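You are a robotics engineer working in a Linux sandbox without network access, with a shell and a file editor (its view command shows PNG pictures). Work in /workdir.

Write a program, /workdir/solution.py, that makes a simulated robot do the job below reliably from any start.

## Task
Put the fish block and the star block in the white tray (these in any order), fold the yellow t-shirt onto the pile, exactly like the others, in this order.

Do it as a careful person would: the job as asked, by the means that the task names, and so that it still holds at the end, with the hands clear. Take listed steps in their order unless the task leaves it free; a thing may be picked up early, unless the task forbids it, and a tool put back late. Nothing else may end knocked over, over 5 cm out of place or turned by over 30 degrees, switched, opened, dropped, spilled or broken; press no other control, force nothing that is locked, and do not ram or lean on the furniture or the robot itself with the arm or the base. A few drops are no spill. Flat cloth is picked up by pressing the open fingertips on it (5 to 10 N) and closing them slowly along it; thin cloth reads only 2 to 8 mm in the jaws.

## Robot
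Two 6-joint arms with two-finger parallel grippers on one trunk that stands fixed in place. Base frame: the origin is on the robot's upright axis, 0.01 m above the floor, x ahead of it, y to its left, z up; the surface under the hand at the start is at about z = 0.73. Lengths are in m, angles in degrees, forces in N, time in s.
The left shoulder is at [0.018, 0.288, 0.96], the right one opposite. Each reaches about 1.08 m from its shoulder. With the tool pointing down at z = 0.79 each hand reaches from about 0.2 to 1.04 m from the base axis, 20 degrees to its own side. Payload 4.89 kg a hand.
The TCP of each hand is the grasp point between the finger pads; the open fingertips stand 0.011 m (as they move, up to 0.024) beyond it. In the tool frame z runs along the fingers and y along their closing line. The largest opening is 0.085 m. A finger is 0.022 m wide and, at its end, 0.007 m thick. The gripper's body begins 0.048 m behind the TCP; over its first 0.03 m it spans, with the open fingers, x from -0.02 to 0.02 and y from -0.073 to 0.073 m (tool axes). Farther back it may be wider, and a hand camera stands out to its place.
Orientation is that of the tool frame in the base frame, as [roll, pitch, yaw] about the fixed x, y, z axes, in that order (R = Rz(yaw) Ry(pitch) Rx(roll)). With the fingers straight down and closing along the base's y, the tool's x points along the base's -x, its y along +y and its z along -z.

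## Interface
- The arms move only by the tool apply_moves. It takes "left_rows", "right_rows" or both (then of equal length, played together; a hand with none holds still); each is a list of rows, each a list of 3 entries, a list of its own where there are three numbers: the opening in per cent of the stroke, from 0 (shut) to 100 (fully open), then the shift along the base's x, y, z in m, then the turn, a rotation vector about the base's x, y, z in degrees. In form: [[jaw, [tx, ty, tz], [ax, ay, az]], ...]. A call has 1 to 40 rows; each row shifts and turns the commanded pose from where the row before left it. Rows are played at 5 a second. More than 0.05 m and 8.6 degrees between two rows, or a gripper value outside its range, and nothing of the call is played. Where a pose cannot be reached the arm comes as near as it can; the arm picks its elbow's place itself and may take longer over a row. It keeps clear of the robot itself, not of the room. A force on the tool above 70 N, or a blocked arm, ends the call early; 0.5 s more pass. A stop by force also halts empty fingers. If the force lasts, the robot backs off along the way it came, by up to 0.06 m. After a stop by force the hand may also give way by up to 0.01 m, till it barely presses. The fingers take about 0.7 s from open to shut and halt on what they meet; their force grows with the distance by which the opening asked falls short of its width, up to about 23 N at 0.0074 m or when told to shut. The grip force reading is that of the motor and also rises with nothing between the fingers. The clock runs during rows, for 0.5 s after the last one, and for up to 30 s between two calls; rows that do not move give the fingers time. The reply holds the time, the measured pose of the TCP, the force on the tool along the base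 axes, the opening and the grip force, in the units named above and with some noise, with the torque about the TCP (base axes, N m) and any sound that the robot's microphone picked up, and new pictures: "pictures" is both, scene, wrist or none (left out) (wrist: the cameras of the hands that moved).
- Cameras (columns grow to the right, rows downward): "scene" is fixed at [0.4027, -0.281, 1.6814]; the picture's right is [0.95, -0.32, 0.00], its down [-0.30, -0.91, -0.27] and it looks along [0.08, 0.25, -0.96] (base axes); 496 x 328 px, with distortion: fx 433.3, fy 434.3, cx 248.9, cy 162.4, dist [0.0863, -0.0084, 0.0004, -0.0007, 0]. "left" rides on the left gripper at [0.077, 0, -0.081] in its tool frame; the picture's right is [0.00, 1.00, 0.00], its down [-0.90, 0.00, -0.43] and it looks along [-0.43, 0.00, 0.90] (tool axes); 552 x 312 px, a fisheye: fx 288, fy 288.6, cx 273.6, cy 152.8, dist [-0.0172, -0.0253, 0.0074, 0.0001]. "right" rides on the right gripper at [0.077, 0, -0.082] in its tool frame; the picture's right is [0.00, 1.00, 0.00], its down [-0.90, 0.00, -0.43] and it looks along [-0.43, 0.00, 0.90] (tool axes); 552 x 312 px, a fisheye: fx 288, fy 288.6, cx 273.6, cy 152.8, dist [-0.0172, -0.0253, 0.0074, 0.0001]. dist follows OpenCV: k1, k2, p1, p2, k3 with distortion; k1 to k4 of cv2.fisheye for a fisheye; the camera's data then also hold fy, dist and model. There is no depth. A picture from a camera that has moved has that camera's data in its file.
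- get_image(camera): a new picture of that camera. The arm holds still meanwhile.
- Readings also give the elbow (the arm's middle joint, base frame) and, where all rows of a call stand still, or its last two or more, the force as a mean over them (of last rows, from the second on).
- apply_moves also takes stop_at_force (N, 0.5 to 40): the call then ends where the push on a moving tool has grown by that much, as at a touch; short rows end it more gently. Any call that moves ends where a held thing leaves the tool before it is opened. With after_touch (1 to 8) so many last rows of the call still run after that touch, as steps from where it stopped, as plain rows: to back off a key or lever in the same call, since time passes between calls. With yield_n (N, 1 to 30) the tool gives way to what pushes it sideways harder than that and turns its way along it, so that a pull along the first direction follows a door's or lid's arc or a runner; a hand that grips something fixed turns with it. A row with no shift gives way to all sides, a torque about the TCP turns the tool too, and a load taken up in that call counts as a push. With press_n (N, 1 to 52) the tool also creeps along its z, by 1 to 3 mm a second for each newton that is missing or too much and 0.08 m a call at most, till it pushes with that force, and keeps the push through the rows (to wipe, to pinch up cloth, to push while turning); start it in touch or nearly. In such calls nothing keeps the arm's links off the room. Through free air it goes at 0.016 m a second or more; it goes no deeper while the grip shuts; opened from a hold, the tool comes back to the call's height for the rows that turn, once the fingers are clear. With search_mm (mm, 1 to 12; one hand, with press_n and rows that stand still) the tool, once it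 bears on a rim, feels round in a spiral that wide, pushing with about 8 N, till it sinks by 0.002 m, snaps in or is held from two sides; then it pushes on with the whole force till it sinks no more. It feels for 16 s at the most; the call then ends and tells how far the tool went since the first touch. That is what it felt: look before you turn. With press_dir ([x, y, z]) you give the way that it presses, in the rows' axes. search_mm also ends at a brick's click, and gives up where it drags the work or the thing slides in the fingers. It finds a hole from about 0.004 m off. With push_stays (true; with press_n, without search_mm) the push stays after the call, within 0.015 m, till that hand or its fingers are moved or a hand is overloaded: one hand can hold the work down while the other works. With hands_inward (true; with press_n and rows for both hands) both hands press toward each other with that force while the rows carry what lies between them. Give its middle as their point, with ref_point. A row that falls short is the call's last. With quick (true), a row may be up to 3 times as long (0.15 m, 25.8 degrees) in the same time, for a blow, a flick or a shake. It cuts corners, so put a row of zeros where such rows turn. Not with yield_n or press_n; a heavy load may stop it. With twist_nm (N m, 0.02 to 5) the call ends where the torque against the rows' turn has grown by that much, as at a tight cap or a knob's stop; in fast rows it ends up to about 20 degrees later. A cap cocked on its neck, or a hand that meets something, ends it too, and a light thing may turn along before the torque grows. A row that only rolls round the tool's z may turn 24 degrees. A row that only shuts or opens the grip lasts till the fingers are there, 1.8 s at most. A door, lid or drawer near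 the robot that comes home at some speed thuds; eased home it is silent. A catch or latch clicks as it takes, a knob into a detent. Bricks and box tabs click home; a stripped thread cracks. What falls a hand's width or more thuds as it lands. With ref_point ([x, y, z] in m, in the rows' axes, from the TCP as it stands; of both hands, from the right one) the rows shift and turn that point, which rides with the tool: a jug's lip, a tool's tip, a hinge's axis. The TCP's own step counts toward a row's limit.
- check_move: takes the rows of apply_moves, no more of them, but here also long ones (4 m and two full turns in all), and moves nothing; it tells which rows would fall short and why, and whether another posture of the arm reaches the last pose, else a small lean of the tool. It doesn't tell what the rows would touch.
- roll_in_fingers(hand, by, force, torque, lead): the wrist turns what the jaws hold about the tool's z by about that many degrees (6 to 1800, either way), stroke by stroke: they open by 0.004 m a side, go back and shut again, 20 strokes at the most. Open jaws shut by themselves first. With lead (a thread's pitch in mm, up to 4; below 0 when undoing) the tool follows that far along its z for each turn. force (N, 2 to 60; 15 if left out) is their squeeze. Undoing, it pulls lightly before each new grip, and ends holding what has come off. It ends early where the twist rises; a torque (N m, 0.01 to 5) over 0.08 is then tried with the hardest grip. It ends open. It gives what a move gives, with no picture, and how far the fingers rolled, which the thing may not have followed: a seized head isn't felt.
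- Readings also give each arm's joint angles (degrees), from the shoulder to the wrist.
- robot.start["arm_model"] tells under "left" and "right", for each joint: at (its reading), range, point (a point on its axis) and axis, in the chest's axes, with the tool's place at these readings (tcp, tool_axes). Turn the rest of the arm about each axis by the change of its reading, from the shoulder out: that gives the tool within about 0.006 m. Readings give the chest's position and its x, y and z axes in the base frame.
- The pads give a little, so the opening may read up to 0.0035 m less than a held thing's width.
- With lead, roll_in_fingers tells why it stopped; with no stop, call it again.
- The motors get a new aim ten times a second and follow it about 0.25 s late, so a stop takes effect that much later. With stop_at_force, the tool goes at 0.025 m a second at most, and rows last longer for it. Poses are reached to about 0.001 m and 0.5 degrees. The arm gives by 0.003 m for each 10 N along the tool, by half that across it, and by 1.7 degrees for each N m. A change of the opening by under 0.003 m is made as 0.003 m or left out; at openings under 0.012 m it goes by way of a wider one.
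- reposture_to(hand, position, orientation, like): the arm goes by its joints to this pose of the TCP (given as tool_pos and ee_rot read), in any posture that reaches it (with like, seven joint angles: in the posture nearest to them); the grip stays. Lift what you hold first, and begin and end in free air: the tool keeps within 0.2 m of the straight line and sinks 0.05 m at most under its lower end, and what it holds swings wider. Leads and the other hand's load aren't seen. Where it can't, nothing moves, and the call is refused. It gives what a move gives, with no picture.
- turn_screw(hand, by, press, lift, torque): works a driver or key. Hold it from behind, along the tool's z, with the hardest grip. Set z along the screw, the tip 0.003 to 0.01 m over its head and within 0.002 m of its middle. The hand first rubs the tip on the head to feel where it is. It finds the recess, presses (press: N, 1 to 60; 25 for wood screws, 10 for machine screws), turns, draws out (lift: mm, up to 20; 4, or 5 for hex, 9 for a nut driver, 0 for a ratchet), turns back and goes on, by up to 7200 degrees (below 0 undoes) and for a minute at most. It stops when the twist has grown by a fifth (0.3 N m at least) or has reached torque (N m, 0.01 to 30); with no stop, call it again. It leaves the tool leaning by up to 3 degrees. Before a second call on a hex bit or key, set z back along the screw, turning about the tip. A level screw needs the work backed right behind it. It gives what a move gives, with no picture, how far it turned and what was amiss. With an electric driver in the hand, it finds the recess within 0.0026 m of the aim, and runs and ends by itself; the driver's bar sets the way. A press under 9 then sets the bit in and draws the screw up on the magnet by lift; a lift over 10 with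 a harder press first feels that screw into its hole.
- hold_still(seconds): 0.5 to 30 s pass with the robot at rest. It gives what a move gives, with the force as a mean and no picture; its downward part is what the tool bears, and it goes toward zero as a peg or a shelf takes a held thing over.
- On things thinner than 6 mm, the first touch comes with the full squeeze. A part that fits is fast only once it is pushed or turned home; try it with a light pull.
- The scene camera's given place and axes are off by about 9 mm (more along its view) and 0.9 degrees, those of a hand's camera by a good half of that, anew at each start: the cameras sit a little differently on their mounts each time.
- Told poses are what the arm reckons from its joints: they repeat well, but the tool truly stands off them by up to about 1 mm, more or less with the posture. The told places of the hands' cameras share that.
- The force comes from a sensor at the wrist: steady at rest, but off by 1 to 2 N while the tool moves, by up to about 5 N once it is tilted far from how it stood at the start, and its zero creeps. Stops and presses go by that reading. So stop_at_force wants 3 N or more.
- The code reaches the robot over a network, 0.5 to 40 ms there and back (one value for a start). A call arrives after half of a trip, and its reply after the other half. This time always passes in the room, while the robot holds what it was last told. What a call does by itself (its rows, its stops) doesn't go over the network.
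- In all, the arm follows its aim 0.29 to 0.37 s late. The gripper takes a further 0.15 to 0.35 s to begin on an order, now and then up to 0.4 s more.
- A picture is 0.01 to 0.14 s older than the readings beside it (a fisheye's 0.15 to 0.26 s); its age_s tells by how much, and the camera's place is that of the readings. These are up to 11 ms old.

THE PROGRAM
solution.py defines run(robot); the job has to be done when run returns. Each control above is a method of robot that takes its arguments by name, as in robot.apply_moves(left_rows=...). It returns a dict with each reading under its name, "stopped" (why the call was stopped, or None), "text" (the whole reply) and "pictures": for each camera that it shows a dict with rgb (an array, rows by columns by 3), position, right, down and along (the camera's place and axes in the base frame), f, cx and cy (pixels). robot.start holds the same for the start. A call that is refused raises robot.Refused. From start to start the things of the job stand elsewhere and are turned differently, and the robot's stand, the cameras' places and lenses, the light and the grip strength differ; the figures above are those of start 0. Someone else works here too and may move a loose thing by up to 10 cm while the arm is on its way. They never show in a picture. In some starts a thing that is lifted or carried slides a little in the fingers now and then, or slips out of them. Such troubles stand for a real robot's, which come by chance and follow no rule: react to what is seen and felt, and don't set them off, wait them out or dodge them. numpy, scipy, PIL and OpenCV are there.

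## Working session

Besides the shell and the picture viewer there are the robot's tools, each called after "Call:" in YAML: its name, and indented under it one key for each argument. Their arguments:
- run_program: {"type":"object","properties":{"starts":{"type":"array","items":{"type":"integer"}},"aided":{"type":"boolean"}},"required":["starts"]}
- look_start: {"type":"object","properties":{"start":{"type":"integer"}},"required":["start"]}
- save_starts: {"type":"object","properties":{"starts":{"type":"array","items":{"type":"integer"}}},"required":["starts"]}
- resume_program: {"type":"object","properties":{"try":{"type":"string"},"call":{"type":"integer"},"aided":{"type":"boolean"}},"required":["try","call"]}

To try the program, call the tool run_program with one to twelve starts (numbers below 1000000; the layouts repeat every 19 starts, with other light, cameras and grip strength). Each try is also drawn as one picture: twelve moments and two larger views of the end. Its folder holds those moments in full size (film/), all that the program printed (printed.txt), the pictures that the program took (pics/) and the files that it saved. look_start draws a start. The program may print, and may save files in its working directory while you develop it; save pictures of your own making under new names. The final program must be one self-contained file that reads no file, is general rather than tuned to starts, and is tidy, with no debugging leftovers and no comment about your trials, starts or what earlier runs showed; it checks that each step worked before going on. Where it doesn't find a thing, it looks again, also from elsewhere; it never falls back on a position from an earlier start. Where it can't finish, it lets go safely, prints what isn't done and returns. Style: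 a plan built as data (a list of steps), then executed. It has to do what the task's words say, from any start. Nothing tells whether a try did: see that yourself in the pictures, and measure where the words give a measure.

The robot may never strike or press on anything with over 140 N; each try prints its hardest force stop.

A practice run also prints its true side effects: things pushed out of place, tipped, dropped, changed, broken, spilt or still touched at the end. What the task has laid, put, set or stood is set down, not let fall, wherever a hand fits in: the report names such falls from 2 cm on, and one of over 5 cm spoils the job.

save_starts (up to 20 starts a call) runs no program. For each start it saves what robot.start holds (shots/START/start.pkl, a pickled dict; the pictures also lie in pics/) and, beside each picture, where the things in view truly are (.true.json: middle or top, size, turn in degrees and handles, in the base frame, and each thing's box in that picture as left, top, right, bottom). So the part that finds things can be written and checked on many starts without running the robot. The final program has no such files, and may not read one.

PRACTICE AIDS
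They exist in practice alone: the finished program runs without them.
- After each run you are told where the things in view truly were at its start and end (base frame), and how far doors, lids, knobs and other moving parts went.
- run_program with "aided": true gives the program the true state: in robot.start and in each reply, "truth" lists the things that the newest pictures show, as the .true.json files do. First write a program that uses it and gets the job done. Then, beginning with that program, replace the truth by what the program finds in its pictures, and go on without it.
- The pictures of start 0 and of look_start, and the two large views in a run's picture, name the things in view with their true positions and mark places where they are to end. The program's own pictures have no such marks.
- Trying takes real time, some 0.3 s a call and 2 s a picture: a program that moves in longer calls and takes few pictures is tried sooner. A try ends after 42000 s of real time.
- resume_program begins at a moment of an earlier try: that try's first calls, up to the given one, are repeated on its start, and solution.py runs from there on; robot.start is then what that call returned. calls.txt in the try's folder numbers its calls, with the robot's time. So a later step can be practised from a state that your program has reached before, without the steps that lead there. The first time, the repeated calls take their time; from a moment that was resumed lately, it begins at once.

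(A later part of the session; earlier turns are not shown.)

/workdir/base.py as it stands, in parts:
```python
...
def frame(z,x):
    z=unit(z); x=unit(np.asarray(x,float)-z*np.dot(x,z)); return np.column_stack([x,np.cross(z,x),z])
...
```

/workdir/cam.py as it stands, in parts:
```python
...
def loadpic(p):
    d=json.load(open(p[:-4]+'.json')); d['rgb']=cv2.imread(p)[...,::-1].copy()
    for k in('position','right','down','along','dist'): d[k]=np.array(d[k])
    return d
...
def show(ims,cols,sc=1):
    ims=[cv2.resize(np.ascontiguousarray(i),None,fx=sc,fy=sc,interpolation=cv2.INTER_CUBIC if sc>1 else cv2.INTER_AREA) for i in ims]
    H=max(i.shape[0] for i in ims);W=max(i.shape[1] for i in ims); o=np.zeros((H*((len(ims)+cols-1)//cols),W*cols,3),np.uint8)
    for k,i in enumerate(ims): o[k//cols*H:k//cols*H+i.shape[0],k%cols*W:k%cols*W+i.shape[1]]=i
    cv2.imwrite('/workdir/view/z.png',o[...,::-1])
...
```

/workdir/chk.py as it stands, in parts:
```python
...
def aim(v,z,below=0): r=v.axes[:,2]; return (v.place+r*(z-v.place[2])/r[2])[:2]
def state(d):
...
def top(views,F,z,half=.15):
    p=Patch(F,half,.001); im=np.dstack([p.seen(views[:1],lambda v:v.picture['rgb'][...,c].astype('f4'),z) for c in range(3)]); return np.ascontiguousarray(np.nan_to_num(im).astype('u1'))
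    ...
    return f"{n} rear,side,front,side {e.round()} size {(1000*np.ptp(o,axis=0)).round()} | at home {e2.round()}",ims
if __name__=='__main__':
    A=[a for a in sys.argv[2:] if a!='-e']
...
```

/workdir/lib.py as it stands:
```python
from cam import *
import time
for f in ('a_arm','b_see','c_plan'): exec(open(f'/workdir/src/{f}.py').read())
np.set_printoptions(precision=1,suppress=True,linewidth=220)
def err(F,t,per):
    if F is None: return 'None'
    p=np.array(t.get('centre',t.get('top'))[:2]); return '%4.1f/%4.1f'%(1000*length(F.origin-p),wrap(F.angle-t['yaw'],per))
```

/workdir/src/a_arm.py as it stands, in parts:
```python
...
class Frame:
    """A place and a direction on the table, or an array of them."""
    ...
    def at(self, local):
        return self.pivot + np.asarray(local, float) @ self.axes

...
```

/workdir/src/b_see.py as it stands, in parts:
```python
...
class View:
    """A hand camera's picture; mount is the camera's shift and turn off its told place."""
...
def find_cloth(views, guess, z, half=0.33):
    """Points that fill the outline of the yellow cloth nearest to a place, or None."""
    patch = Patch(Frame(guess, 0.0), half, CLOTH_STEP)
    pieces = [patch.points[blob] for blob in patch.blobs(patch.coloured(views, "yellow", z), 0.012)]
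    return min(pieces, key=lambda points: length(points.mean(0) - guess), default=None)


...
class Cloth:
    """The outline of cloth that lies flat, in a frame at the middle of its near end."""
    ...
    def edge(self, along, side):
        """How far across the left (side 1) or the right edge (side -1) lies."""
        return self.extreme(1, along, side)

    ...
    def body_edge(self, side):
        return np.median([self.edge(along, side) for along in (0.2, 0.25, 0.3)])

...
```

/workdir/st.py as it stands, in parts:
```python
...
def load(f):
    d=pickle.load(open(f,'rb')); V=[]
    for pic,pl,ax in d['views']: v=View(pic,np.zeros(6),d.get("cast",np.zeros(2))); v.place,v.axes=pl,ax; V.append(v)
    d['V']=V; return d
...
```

Call:
run_program:
  starts: [1012,1013,1014,1015,1016,1017,1018,1019,1020,1021,1022,1023]

```text
start 1012: the program ran to its end; ended at 305 s after 159 calls; force stops 0; side effects: none; picture: runs/040_start1012/film.png
truly, at the start (base frame, m): fish block middle [0.512, 0.181, 0.762], turned 179.0 degrees; white tray top [0.47, 0.035, 0.752], turned -179.0 degrees; star block middle [0.383, 0.163, 0.762], turned 156.0 degrees; yellow t-shirt middle [0.469, -0.171, 0.781], its own corners (two of the hem, then the upper outer ends) [[0.438, -0.074, 0.751], [0.434, -0.166, 0.749], [0.397, -0.24, 0.752], [0.565, -0.137, 0.749]], the middle of its top edge [0.51, -0.266, 0.758], 23% lying open; boat block middle [0.426, -0.001, 0.766], turned -179.0 degrees; print block tray middle [0.47, 0.035, 0.753], turned -179.0 degrees
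truly, at the end (base frame, m): fish block middle [0.513, 0.069, 0.766], turned -178.0 degrees; white tray top [0.47, 0.037, 0.752], turned -179.0 degrees; star block middle [0.425, 0.069, 0.766], turned -179.0 degrees

start 1013: the program ran to its end; ended at 307 s after 167 calls; force stops 0; side effects: none; picture: runs/040_start1013/film.png
truly, at the start (base frame, m): fish block middle [0.58, -0.216, 0.75], turned 171.0 degrees; white tray top [0.569, -0.343, 0.74], turned -174.0 degrees; star block middle [0.495, -0.207, 0.75], turned -165.0 degrees; yellow t-shirt middle [0.528, -0.561, 0.77], its own corners (two of the hem, then the upper outer ends) [[0.494, -0.465, 0.739], [0.493, -0.557, 0.737], [0.457, -0.632, 0.74], [0.623, -0.526, 0.737]], the middle of its top edge [0.57, -0.655, 0.747], 23% lying open; boat block middle [0.527, -0.383, 0.754], turned -174.0 degrees; print block tray middle [0.569, -0.343, 0.741], turned -174.0 degrees
truly, at the end (base frame, m): fish block middle [0.61, -0.304, 0.754], turned -174.0 degrees; white tray top [0.57, -0.342, 0.74], turned -174.0 degrees; star block middle [0.523, -0.313, 0.754], turned -174.0 degrees; yellow t-shirt middle [1.09, -0.218, 0.795], its own corners (two of the hem, then the upper outer ends) [[1.157, -0.257, 0.794], [1.074, -0.303, 0.798], [1.048, -0.225, 0.791], [1.12, -0.246, 0.794]], the middle of its top edge [1.138, -0.303, 0.782], 28% lying open; boat block middle [0.529, -0.382, 0.754], turned -174.0 degrees; print block tray middle [0.57, -0.342, 0.741], turned -174.0 degrees

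start 1014: the program ran to its end; ended at 290 s after 159 calls; force stops 0; side effects: none; picture: runs/040_start1014/film.png
truly, at the start (base frame, m): fish block middle [0.732, -0.076, 0.763], turned 124.0 degrees; white tray top [0.617, -0.139, 0.753], turned 133.0 degrees; star block middle [0.688, 0.019, 0.763], turned 106.0 degrees; yellow t-shirt middle [0.474, -0.278, 0.783], its own corners (two of the hem, then the upper outer ends) [[0.523, -0.189, 0.752], [0.453, -0.249, 0.75], [0.374, -0.271, 0.753], [0.563, -0.326, 0.75]], the middle of its top edge [0.431, -0.372, 0.76], 23% lying open; boat block middle [0.561, -0.129, 0.767], turned 133.0 degrees; print block tray middle [0.617, -0.139, 0.754], turned 133.0 degrees
truly, at the end (base frame, m): fish block middle [0.672, -0.146, 0.767], turned 133.0 degrees; white tray top [0.617, -0.136, 0.753], turned 133.0 degrees; star block middle [0.612, -0.083, 0.767], turned 133.0 degrees; yellow t-shirt middle [1.042, -0.622, 0.807], its own corners (two of the hem, then the upper outer ends) [[1.039, -0.712, 0.801], [0.965, -0.646, 0.801], [1.007, -0.616, 0.799], [1.063, -0.649, 0.802]], the middle of its top edge [0.99, -0.708, 0.795], 28% lying open; boat block middle [0.561, -0.127, 0.767], turned 133.0 degrees

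start 1015: the program ran to its end; ended at 292 s after 159 calls; force stops 0; side effects: none; picture: runs/040_start1015/film.png
truly, at the start (base frame, m): fish block middle [0.613, 0.036, 0.764], turned -143.0 degrees; white tray top [0.646, -0.094, 0.754], turned -142.0 degrees; star block middle [0.548, -0.012, 0.764], turned -134.0 degrees; yellow t-shirt middle [0.74, -0.287, 0.784], its own corners (two of the hem, then the upper outer ends) [[0.651, -0.236, 0.753], [0.71, -0.307, 0.751], [0.732, -0.386, 0.754], [0.788, -0.198, 0.751]], the middle of its top edge [0.833, -0.33, 0.761], 23% lying open; boat block middle [0.632, -0.149, 0.768], turned -142.0 degrees; print block tray middle [0.646, -0.094, 0.755], turned -142.0 degrees; folded yellow t-shirt middle [1.005, 0.344, 0.784], turned -137.0 degrees; folded yellow t-shirt middle [1.003, 0.345, 0.764], turned -138.0 degrees
truly, at the end (base frame, m): fish block middle [0.658, -0.039, 0.768], turned -142.0 degrees; white tray top [0.647, -0.093, 0.754], turned -142.0 degrees; star block middle [0.592, -0.094, 0.768], turned -142.0 degrees; yellow t-shirt middle [0.997, 0.355, 0.808], its own corners (two of the hem, then the upper outer ends) [[1.088, 0.332, 0.816], [1.027, 0.277, 0.809], [0.998, 0.336, 0.806], [1.028, 0.396, 0.809]], the middle of its top edge [1.063, 0.283, 0.798], 27% lying open; boat block middle [0.632, -0.148, 0.768], turned -142.0 degrees

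start 1016: the program ran to its end; ended at 310 s after 166 calls; force stops 0; side effects: none; picture: runs/040_start1016/film.png
truly, at the start (base frame, m): fish block middle [0.667, 0.152, 0.756], turned -147.0 degrees; white tray top [0.775, 0.058, 0.747], turned -142.0 degrees; star block middle [0.601, 0.109, 0.756], turned -144.0 degrees; yellow t-shirt middle [0.863, -0.157, 0.776], its own corners (two of the hem, then the upper outer ends) [[0.773, -0.109, 0.746], [0.834, -0.178, 0.744], [0.858, -0.257, 0.747], [0.909, -0.067, 0.744]], the middle of its top edge [0.958, -0.198, 0.753], 23% lying open; boat block middle [0.761, 0.003, 0.76], turned -142.0 degrees
truly, at the end (base frame, m): fish block middle [0.786, 0.112, 0.76], turned -140.0 degrees; white tray top [0.776, 0.058, 0.747], turned -141.0 degrees; star block middle [0.722, 0.054, 0.76], turned -140.0 degrees; yellow t-shirt middle [1.108, 0.463, 0.801], its own corners (two of the hem, then the upper outer ends) [[1.201, 0.467, 0.798], [1.153, 0.413, 0.796], [1.105, 0.404, 0.797], [1.144, 0.458, 0.791]], the middle of its top edge [1.2, 0.428, 0.789], 28% lying open

start 1017: the program ran to its end; ended at 327 s after 168 calls; force stops 0; side effects: none; picture: runs/040_start1017/film.png
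truly, at the start (base frame, m): fish block middle [0.653, -0.021, 0.749], turned -105.0 degrees; white tray top [0.753, -0.115, 0.74], turned -130.0 degrees; star block middle [0.602, -0.105, 0.749], turned -134.0 degrees; yellow t-shirt middle [0.841, -0.331, 0.769], its own corners (two of the hem, then the upper outer ends) [[0.752, -0.281, 0.739], [0.812, -0.351, 0.737], [0.835, -0.43, 0.74], [0.889, -0.241, 0.737]], the middle of its top edge [0.935, -0.373, 0.746], 23% lying open; boat block middle [0.75, -0.172, 0.753], turned -130.0 degrees; print block tray middle [0.753, -0.115, 0.741], turned -130.0 degrees
truly, at the end (base frame, m): fish block middle [0.755, -0.061, 0.753], turned -131.0 degrees; white tray top [0.753, -0.117, 0.74], turned -130.0 degrees; star block middle [0.699, -0.126, 0.753], turned -131.0 degrees; yellow t-shirt middle [1.109, 0.329, 0.794], its own corners (two of the hem, then the upper outer ends) [[1.173, 0.302, 0.789], [1.159, 0.27, 0.795], [1.072, 0.29, 0.789], [1.124, 0.344, 0.798]], the middle of its top edge [1.18, 0.264, 0.783], 28% lying open

start 1018: the program ran to its end; ended at 297 s after 160 calls; force stops 0; side effects: none; picture: runs/040_start1018/film.png
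truly, at the start (base frame, m): fish block middle [0.788, -0.106, 0.754], turned 131.0 degrees; white tray top [0.652, -0.163, 0.744], turned 126.0 degrees; star block middle [0.737, -0.024, 0.754], turned 113.0 degrees; yellow t-shirt middle [0.512, -0.298, 0.773], its own corners (two of the hem, then the upper outer ends) [[0.579, -0.22, 0.743], [0.498, -0.265, 0.741], [0.416, -0.272, 0.744], [0.591, -0.362, 0.741]], the middle of its top edge [0.453, -0.382, 0.75], 23% lying open; boat block middle [0.597, -0.147, 0.758], turned 126.0 degrees; print block tray middle [0.652, -0.163, 0.745], turned 126.0 degrees
truly, at the end (base frame, m): fish block middle [0.699, -0.178, 0.758], turned 126.0 degrees; white tray top [0.648, -0.161, 0.744], turned 126.0 degrees; star block middle [0.649, -0.107, 0.758], turned 126.0 degrees; yellow t-shirt middle [0.978, -0.693, 0.797], its own corners (two of the hem, then the upper outer ends) [[0.904, -0.72, 0.796], [0.916, -0.664, 0.793], [0.957, -0.649, 0.797], [0.952, -0.723, 0.8]], the middle of its top edge [0.877, -0.697, 0.786], 29% lying open; boat block middle [0.593, -0.145, 0.758], turned 126.0 degrees; print block tray middle [0.648, -0.161, 0.745], turned 126.0 degrees

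start 1019: the program ran to its end; ended at 300 s after 159 calls; force stops 0; side effects: none; picture: runs/040_start1019/film.png
truly, at the start (base frame, m): fish block middle [0.6, 0.067, 0.746], turned -141.0 degrees; white tray top [0.649, -0.052, 0.736], turned -138.0 degrees; star block middle [0.514, 0.017, 0.746], turned -158.0 degrees; yellow t-shirt middle [0.711, -0.271, 0.766], its own corners (two of the hem, then the upper outer ends) [[0.62, -0.225, 0.735], [0.683, -0.293, 0.733], [0.709, -0.37, 0.736], [0.754, -0.179, 0.733]], the middle of its top edge [0.807, -0.308, 0.743], 23% lying open; boat block middle [0.638, -0.108, 0.75], turned -138.0 degrees; print block tray middle [0.649, -0.052, 0.737], turned -138.0 degrees
truly, at the end (base frame, m): fish block middle [0.66, -0.001, 0.75], turned -137.0 degrees; white tray top [0.651, -0.054, 0.736], turned -138.0 degrees; star block middle [0.595, -0.058, 0.75], turned -138.0 degrees; yellow t-shirt middle [1.06, 0.341, 0.79], its own corners (two of the hem, then the upper outer ends) [[1.133, 0.322, 0.792], [1.021, 0.248, 0.778], [1.06, 0.303, 0.789], [1.1, 0.355, 0.792]], the middle of its top edge [1.12, 0.263, 0.778], 28% lying open

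start 1020: the program ran to its end; ended at 318 s after 176 calls; force stops 0; side effects: none; picture: runs/040_start1020/film.png
truly, at the start (base frame, m): fish block middle [0.683, 0.067, 0.762], turned 159.0 degrees; white tray top [0.563, -0.002, 0.752], turned 134.0 degrees; star block middle [0.607, 0.141, 0.762], turned 145.0 degrees; yellow t-shirt middle [0.42, -0.143, 0.782], its own corners (two of the hem, then the upper outer ends) [[0.462, -0.05, 0.751], [0.397, -0.116, 0.749], [0.32, -0.145, 0.752], [0.513, -0.183, 0.749]], the middle of its top edge [0.386, -0.241, 0.759], 23% lying open; boat block middle [0.506, 0.006, 0.766], turned 134.0 degrees; print block tray middle [0.563, -0.002, 0.754], turned 134.0 degrees
truly, at the end (base frame, m): fish block middle [0.618, -0.01, 0.766], turned 134.0 degrees; white tray top [0.564, -0.002, 0.752], turned 134.0 degrees; star block middle [0.558, 0.052, 0.766], turned 134.0 degrees; yellow t-shirt middle [0.995, -0.423, 0.806], its own corners (two of the hem, then the upper outer ends) [[0.951, -0.498, 0.803], [0.92, -0.44, 0.804], [0.95, -0.406, 0.802], [1.0, -0.453, 0.807]], the middle of its top edge [0.914, -0.475, 0.794], 28% lying open

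start 1021: the program ran to its end; ended at 289 s after 159 calls; force stops 0; side effects: none; picture: runs/040_start1021/film.png
truly, at the start (base frame, m): fish block middle [0.768, -0.018, 0.744], turned 139.0 degrees; white tray top [0.653, -0.089, 0.734], turned 130.0 degrees; star block middle [0.729, 0.045, 0.744], turned 136.0 degrees; yellow t-shirt middle [0.492, -0.224, 0.764], its own corners (two of the hem, then the upper outer ends) [[0.546, -0.138, 0.734], [0.473, -0.194, 0.732], [0.393, -0.213, 0.734], [0.579, -0.276, 0.731]], the middle of its top edge [0.445, -0.316, 0.741], 23% lying open; boat block middle [0.597, -0.077, 0.748], turned 130.0 degrees; print block tray middle [0.653, -0.089, 0.736], turned 130.0 degrees
truly, at the end (base frame, m): fish block middle [0.704, -0.102, 0.748], turned 129.0 degrees; white tray top [0.653, -0.089, 0.734], turned 129.0 degrees; star block middle [0.65, -0.035, 0.748], turned 128.0 degrees; yellow t-shirt middle [1.019, -0.517, 0.788], its own corners (two of the hem, then the upper outer ends) [[0.967, -0.567, 0.782], [0.94, -0.525, 0.788], [0.991, -0.481, 0.784], [0.994, -0.549, 0.781]], the middle of its top edge [0.934, -0.563, 0.777], 29% lying open

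start 1022: the program ran to its end; ended at 298 s after 167 calls; force stops 0; side effects: none; picture: runs/040_start1022/film.png
truly, at the start (base frame, m): fish block middle [0.735, 0.254, 0.751], turned 135.0 degrees; white tray top [0.621, 0.18, 0.741], turned 142.0 degrees; star block middle [0.66, 0.325, 0.751], turned 140.0 degrees; yellow t-shirt middle [0.449, 0.047, 0.771], its own corners (two of the hem, then the upper outer ends) [[0.497, 0.136, 0.74], [0.428, 0.075, 0.738], [0.349, 0.051, 0.741], [0.539, 0.0, 0.738]], the middle of its top edge [0.408, -0.048, 0.747], 23% lying open; boat block middle [0.564, 0.181, 0.755], turned 142.0 degrees; print block tray middle [0.621, 0.18, 0.742], turned 142.0 degrees
truly, at the end (base frame, m): fish block middle [0.677, 0.179, 0.755], turned 141.0 degrees; white tray top [0.622, 0.18, 0.741], turned 141.0 degrees; star block middle [0.61, 0.234, 0.755], turned 141.0 degrees; yellow t-shirt middle [1.11, -0.214, 0.794], its own corners (two of the hem, then the upper outer ends) [[1.109, -0.293, 0.792], [1.048, -0.266, 0.791], [1.067, -0.186, 0.797], [1.102, -0.248, 0.791]], the middle of its top edge [1.056, -0.295, 0.783], 29% lying open; boat block middle [0.565, 0.181, 0.755], turned 141.0 degrees; print block tray middle [0.622, 0.18, 0.742], turned 141.0 degrees

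start 1023: the program ran to its end; ended at 301 s after 159 calls; force stops 0; side effects: none; picture: runs/040_start1023/film.png
truly, at the start (base frame, m): fish block middle [0.701, -0.001, 0.75], turned 117.0 degrees; white tray top [0.586, -0.071, 0.74], turned 132.0 degrees; star block middle [0.649, 0.058, 0.75], turned 140.0 degrees; yellow t-shirt middle [0.452, -0.237, 0.77], its own corners (two of the hem, then the upper outer ends) [[0.5, -0.148, 0.739], [0.431, -0.209, 0.737], [0.352, -0.232, 0.74], [0.542, -0.284, 0.737]], the middle of its top edge [0.41, -0.332, 0.746], 23% lying open; boat block middle [0.53, -0.061, 0.754], turned 132.0 degrees; print block tray middle [0.586, -0.071, 0.741], turned 132.0 degrees
truly, at the end (base frame, m): fish block middle [0.639, -0.08, 0.754], turned 132.0 degrees; white tray top [0.588, -0.07, 0.74], turned 132.0 degrees; star block middle [0.584, -0.015, 0.754], turned 132.0 degrees; yellow t-shirt middle [1.011, -0.518, 0.793], its own corners (two of the hem, then the upper outer ends) [[0.966, -0.581, 0.79], [0.932, -0.542, 0.789], [0.95, -0.514, 0.789], [1.017, -0.547, 0.791]], the middle of its top edge [0.938, -0.578, 0.782], 28% lying open
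```

```bash
cd /workdir; cp solution.py view/sol040.py; OMP_NUM_THREADS=1 python chk.py 040
```

```text
1012 rear,side,front,side [-3.  5.  5.  2.] size [201. 187.] | at home [-1.  3.  3.  5.]
1013 rear,side,front,side [-4.  1.  3.  9.] size [197. 190.] | at home [-4. -1.  3. 16.]
1014 rear,side,front,side [-4. -3.  1.  3.] size [196. 180.] | at home [-2. -5.  2.  2.]
1015 rear,side,front,side [-1. -1.  1.  2.] size [199. 181.] | at home [-1. -3.  3.  4.]
1016 rear,side,front,side [-4.  0.  5. -0.] size [200. 180.] | at home [-3.  1.  6. -0.]
1017 rear,side,front,side [-1.  3. -0. -3.] size [197. 181.] | at home [-3.  1. -0.  3.]
1018 rear,side,front,side [-3.  0.  3.  0.] size [199. 180.] | at home [-1. -0.  4.  1.]
1019 rear,side,front,side [ 1.  4. -2.  5.] size [198. 188.] | at home [ 1.  6. -2.  8.]
1020 rear,side,front,side [-4. -3.  2.  4.] size [197. 182.] | at home [-3. -2.  1.  5.]
1021 rear,side,front,side [-3. -1.  4. 11.] size [200. 190.] | at home [-3. -5.  6. 13.]
1022 rear,side,front,side [-8.  4. 10.  2.] size [201. 186.] | at home [-4.  1. 12.  6.]
1023 rear,side,front,side [-5. 11.  9.  1.] size [203. 192.] | at home [-4. 11. 10.  1.]
```

View /workdir/view/z.png

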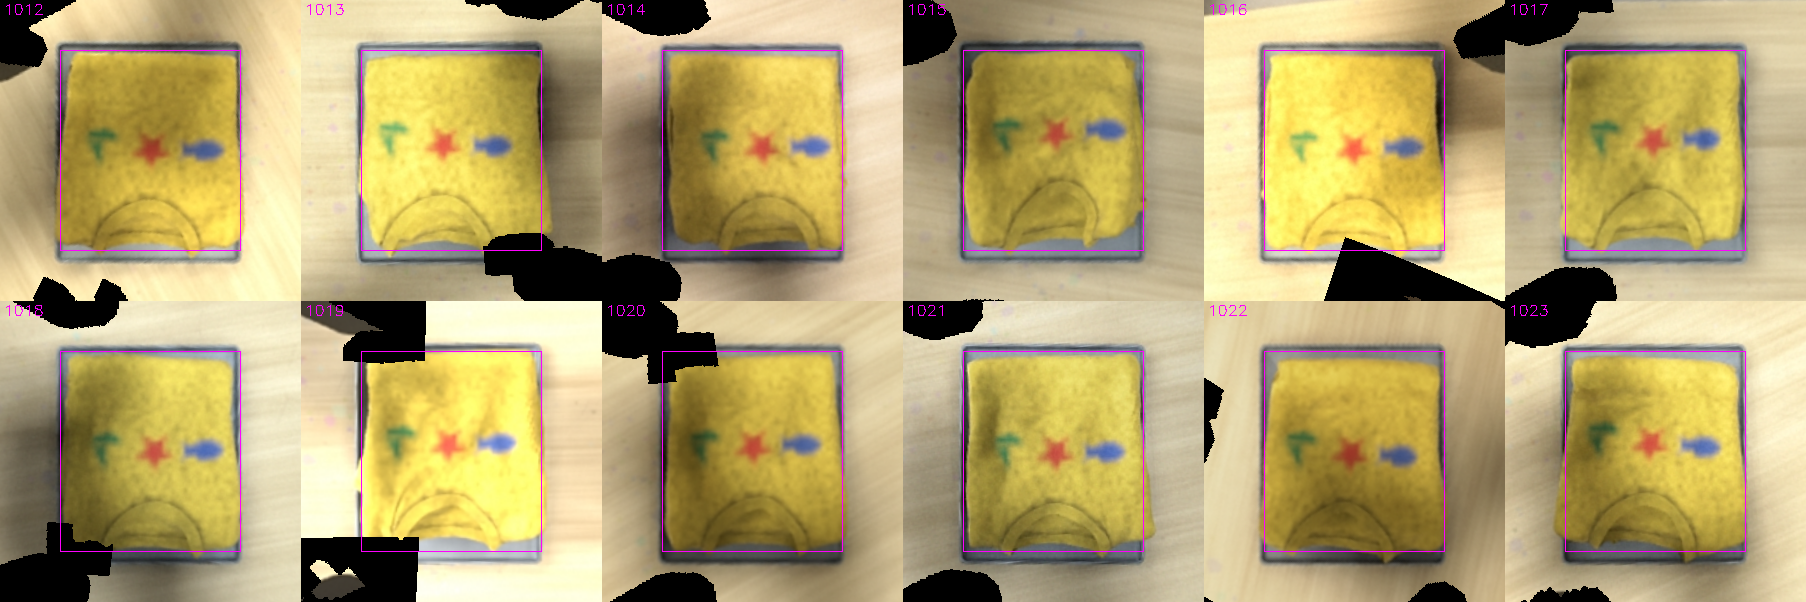

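```bash
cd /workdir && ls runs/040_start1019/pics | grep png | tail -24 | tr '\n' ' '; python - <<'E'
from chk import *
d='runs/040_start1019'; s=state(d); ims=[]
F=sorted(f for f in glob.glob(d+'/pics/*.png') if '/000_' not in f)
f=[f for f in F if abs(loadpic(f)['position'][2]-s['z']-.46)<.006][-2]; h=f[:-4].split('_')[-1]; v=View(loadpic(f),s['mounts'][h],s['casts'][h])
ims=[top([v],Frame(aim(v,s['z']),s['pile'].angle),s['z'],.22)]+[top([v],Frame(aim(s['end'][0],s['z']),s['pile'].angle),s['z']+.05,.22) for v in s['end'][:1]]
ims+=[loadpic(f)['rgb'] for f in F[-3:-2]]
show(ims,3)
E
```

```text
094_left.png 096_left.png 104_left.png 106_left.png 114_left.png 116_left.png 124_left.png 126_left.png 133_left.png 135_left.png 137_left.png 146_left.png 148_left.png 150_left.png 152_left.png 160_left.png 162_left.png 164_left.png 166_left.png 174_left.png 176_left.png 178_right.png 186_right.png 188_right.png 
```

View /workdir/view/z.png

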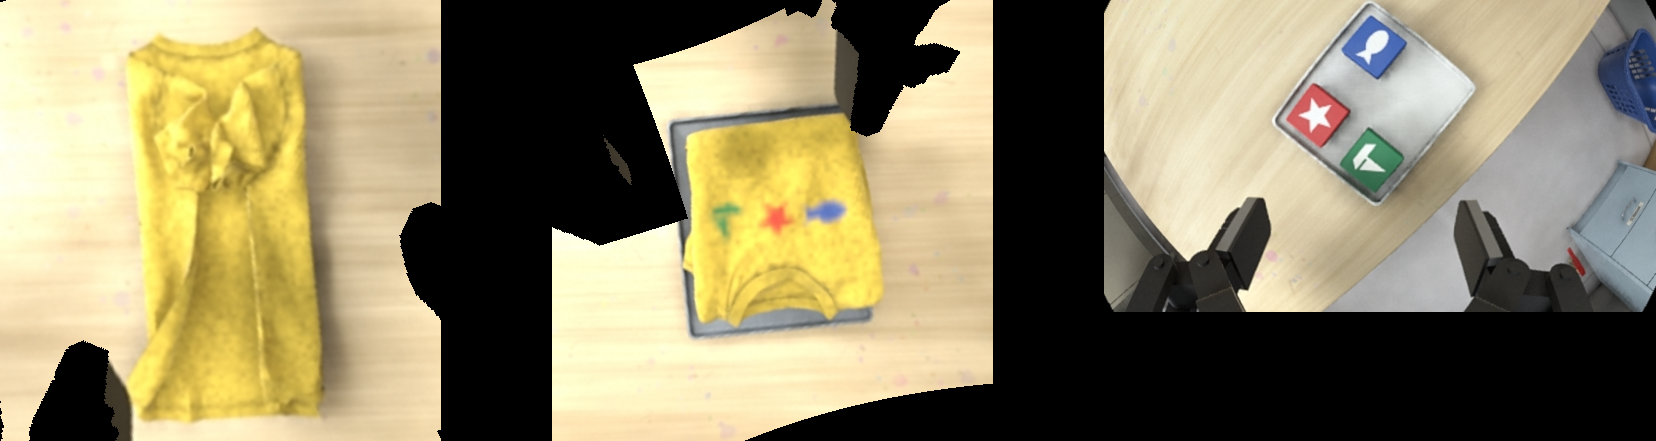

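```bash
cd /workdir && cat > t23.py <<'E'
# t23.py RUN..: the strip after both side folds; how far the hem end sticks out of the crease lines
from chk import *
def one(d):
    s=state(d)
    if not s: return None
    F=sorted(f for f in glob.glob(d+'/pics/*.png') if '/000_' not in f); F=[f for f in F if abs(json.load(open(f[:-4]+'.json'))['position'][2]-s['z']-.46)<.006]
    V=[View(loadpic(f),s['mounts'][h],s['casts'][h]) for f in F[-2:] for h in [f[:-4].split('_')[-1]]]
    c=Cloth(find_cloth(V,aim(V[0],s['z']),s['z']+.006),s['pile'].angle); n=d.split('start')[-1]
    im=top(V,Frame(c.frame.at([.19,0]),c.frame.angle),s['z']+.006,.205)[:,90:-90].copy(); cv2.putText(im,n,(3,20),0,.7,(255,0,255),2)
    out=[max(side*(c.edge(a,side)-c.body_edge(side)) for a in c.length-np.array([.005,.015,.03,.045])) for side in (-1,1)]
    sl=[max(side*(c.edge(a,side)-c.body_edge(side)) for a in np.arange(.03,.17,.01)) for side in (-1,1)]
    return f'{n} hem {1000*np.array(out)} sleeve {1000*np.array(sl)} w {1000*(c.body_edge(1)-c.body_edge(-1)):.0f}',im
if __name__=='__main__':
    R=[r for r in Pool(2).map(one,sum([sorted(glob.glob(f'runs/{a}_*')) for a in sys.argv[1:]],[]),1) if r]
    for t,_ in R: print(t)
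    show([r[1] for r in R],12,.68)
E
OMP_NUM_THREADS=1 python t23.py 033 035 040
```

```text
0 hem [3.1 0.5] sleeve [ 0.8 -1.7] w 164
1 hem [ 0.2 -0.7] sleeve [-1.3 -0.4] w 171
13 hem [-2.2 -0.7] sleeve [3.2 1.7] w 164
14 hem [-1.1  2.7] sleeve [-0.3  1.3] w 168
15 hem [-0.8 -1.7] sleeve [0.5 0.5] w 163
17 hem [ 0.5 -1.2] sleeve [3.2 3.6] w 162
2 hem [1.3 0.8] sleeve [0.9 1.5] w 165
22 hem [-2.5  0.1] sleeve [0.7 1.4] w 159
376 hem [1.1 2.4] sleeve [0.  0.9] w 168
5 hem [ 0.5 -0. ] sleeve [1.  1.9] w 167
6 hem [ 0.3 -0.1] sleeve [2.2 4.3] w 168
8 hem [0.9 1.9] sleeve [2.5 3.7] w 162
1000 hem [0.8 0.7] sleeve [-1.1 -2.1] w 167
1001 hem [ 1.5 -1.2] sleeve [-0.5 -1. ] w 168
1002 hem [-0.7 -2.3] sleeve [-0.6 -0.2] w 166
1003 hem [ 0.9 -0.6] sleeve [1.3 2. ] w 166
1004 hem [-0.   0.9] sleeve [-0.6  0.9] w 164
1005 hem [ 0.3 -0.7] sleeve [2.5 2.7] w 163
1006 hem [ 1.6 -1.6] sleeve [ 1.5 -0.2] w 163
1007 hem [-0.9  0.6] sleeve [0.6 1.7] w 167
1008 hem [-0.4 -1.3] sleeve [1.1 1.5] w 163
1009 hem [2.7 2.4] sleeve [0.4 1.2] w 167
1011 hem [-2.3  1.8] sleeve [0.4 4.4] w 155
1012 hem [ 0.6 -0.3] sleeve [1.3 0.3] w 163
1013 hem [2.1 0.5] sleeve [4.8 4.1] w 163
1014 hem [-1.5  1.8] sleeve [-0.7 -0.6] w 165
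1015 hem [ 3.6 -0.2] sleeve [-0.5 -1.7] w 160
1016 hem [1.6 2.6] sleeve [-1.3 -0.8] w 161
1017 hem [ 0.8 -2. ] sleeve [3.2 1. ] w 166
1018 hem [0.6 0.4] sleeve [-3.  -1.6] w 166
1019 hem [23.5  0.7] sleeve [2.4 1.8] w 167
1020 hem [-0.5 -0.2] sleeve [0.3 2.2] w 162
1021 hem [1.3 1.7] sleeve [-0.8 -0.6] w 169
1022 hem [3.5 0.6] sleeve [-0.1 -1.2] w 162
1023 hem [ 3.  -1.3] sleeve [ 0.1 -0.6] w 161
```

View /workdir/view/z.png

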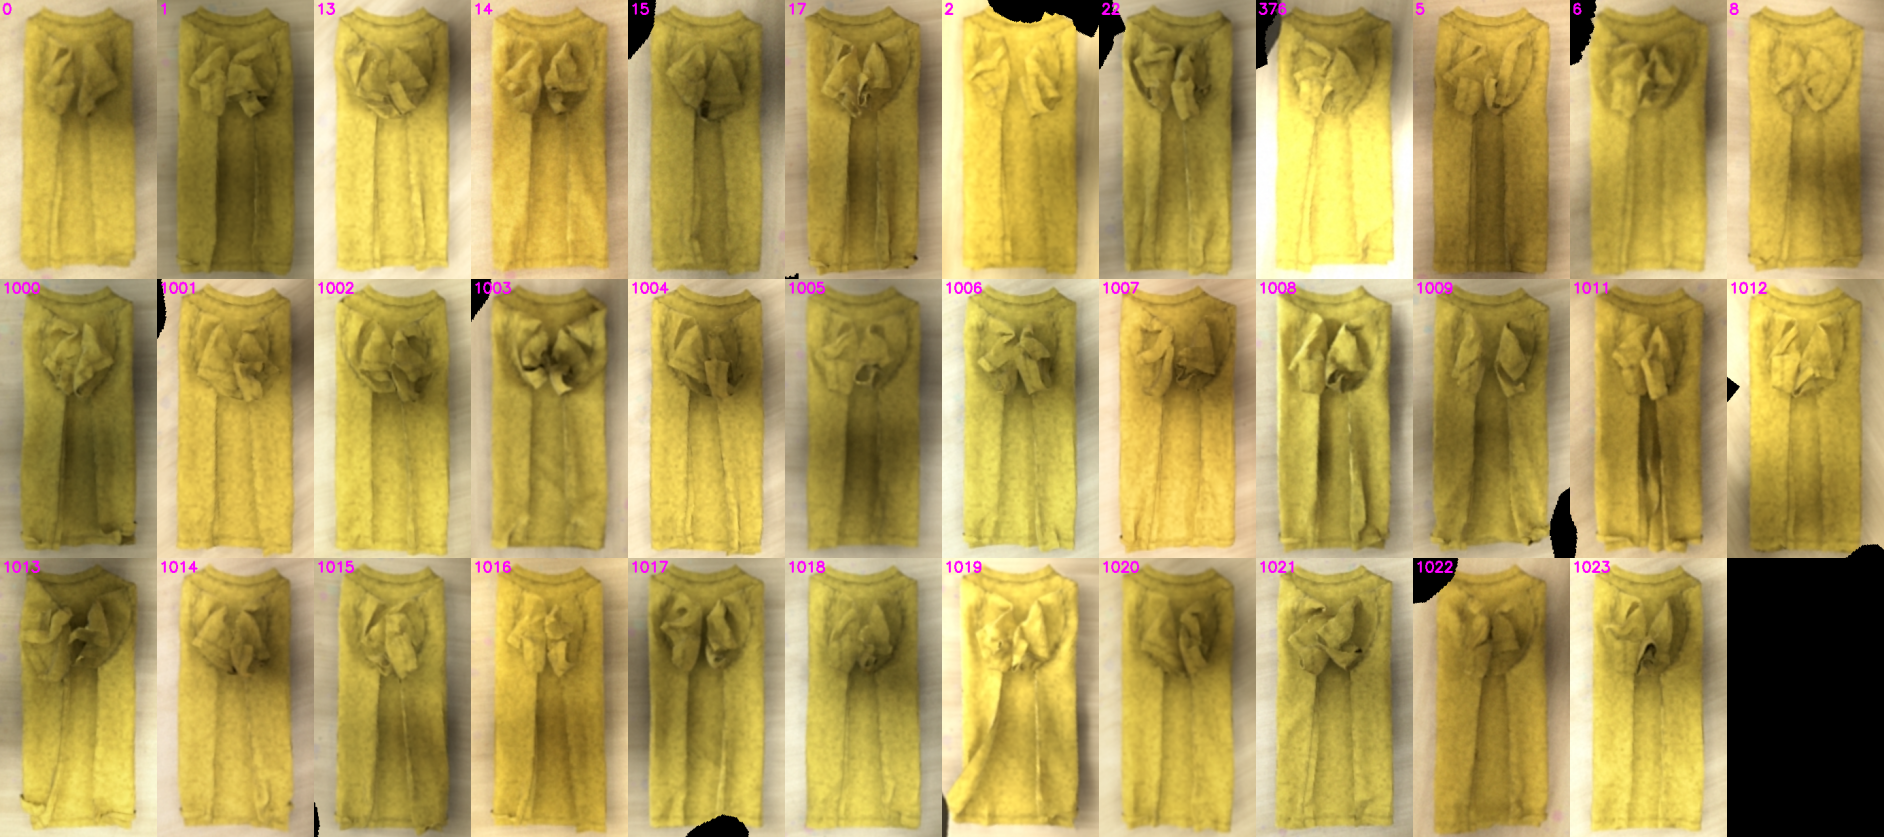

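```bash
cd /workdir && cmp solution.py view/sol040.py && echo same && wc -l solution.py
```

```text
same
1504 solution.py
```

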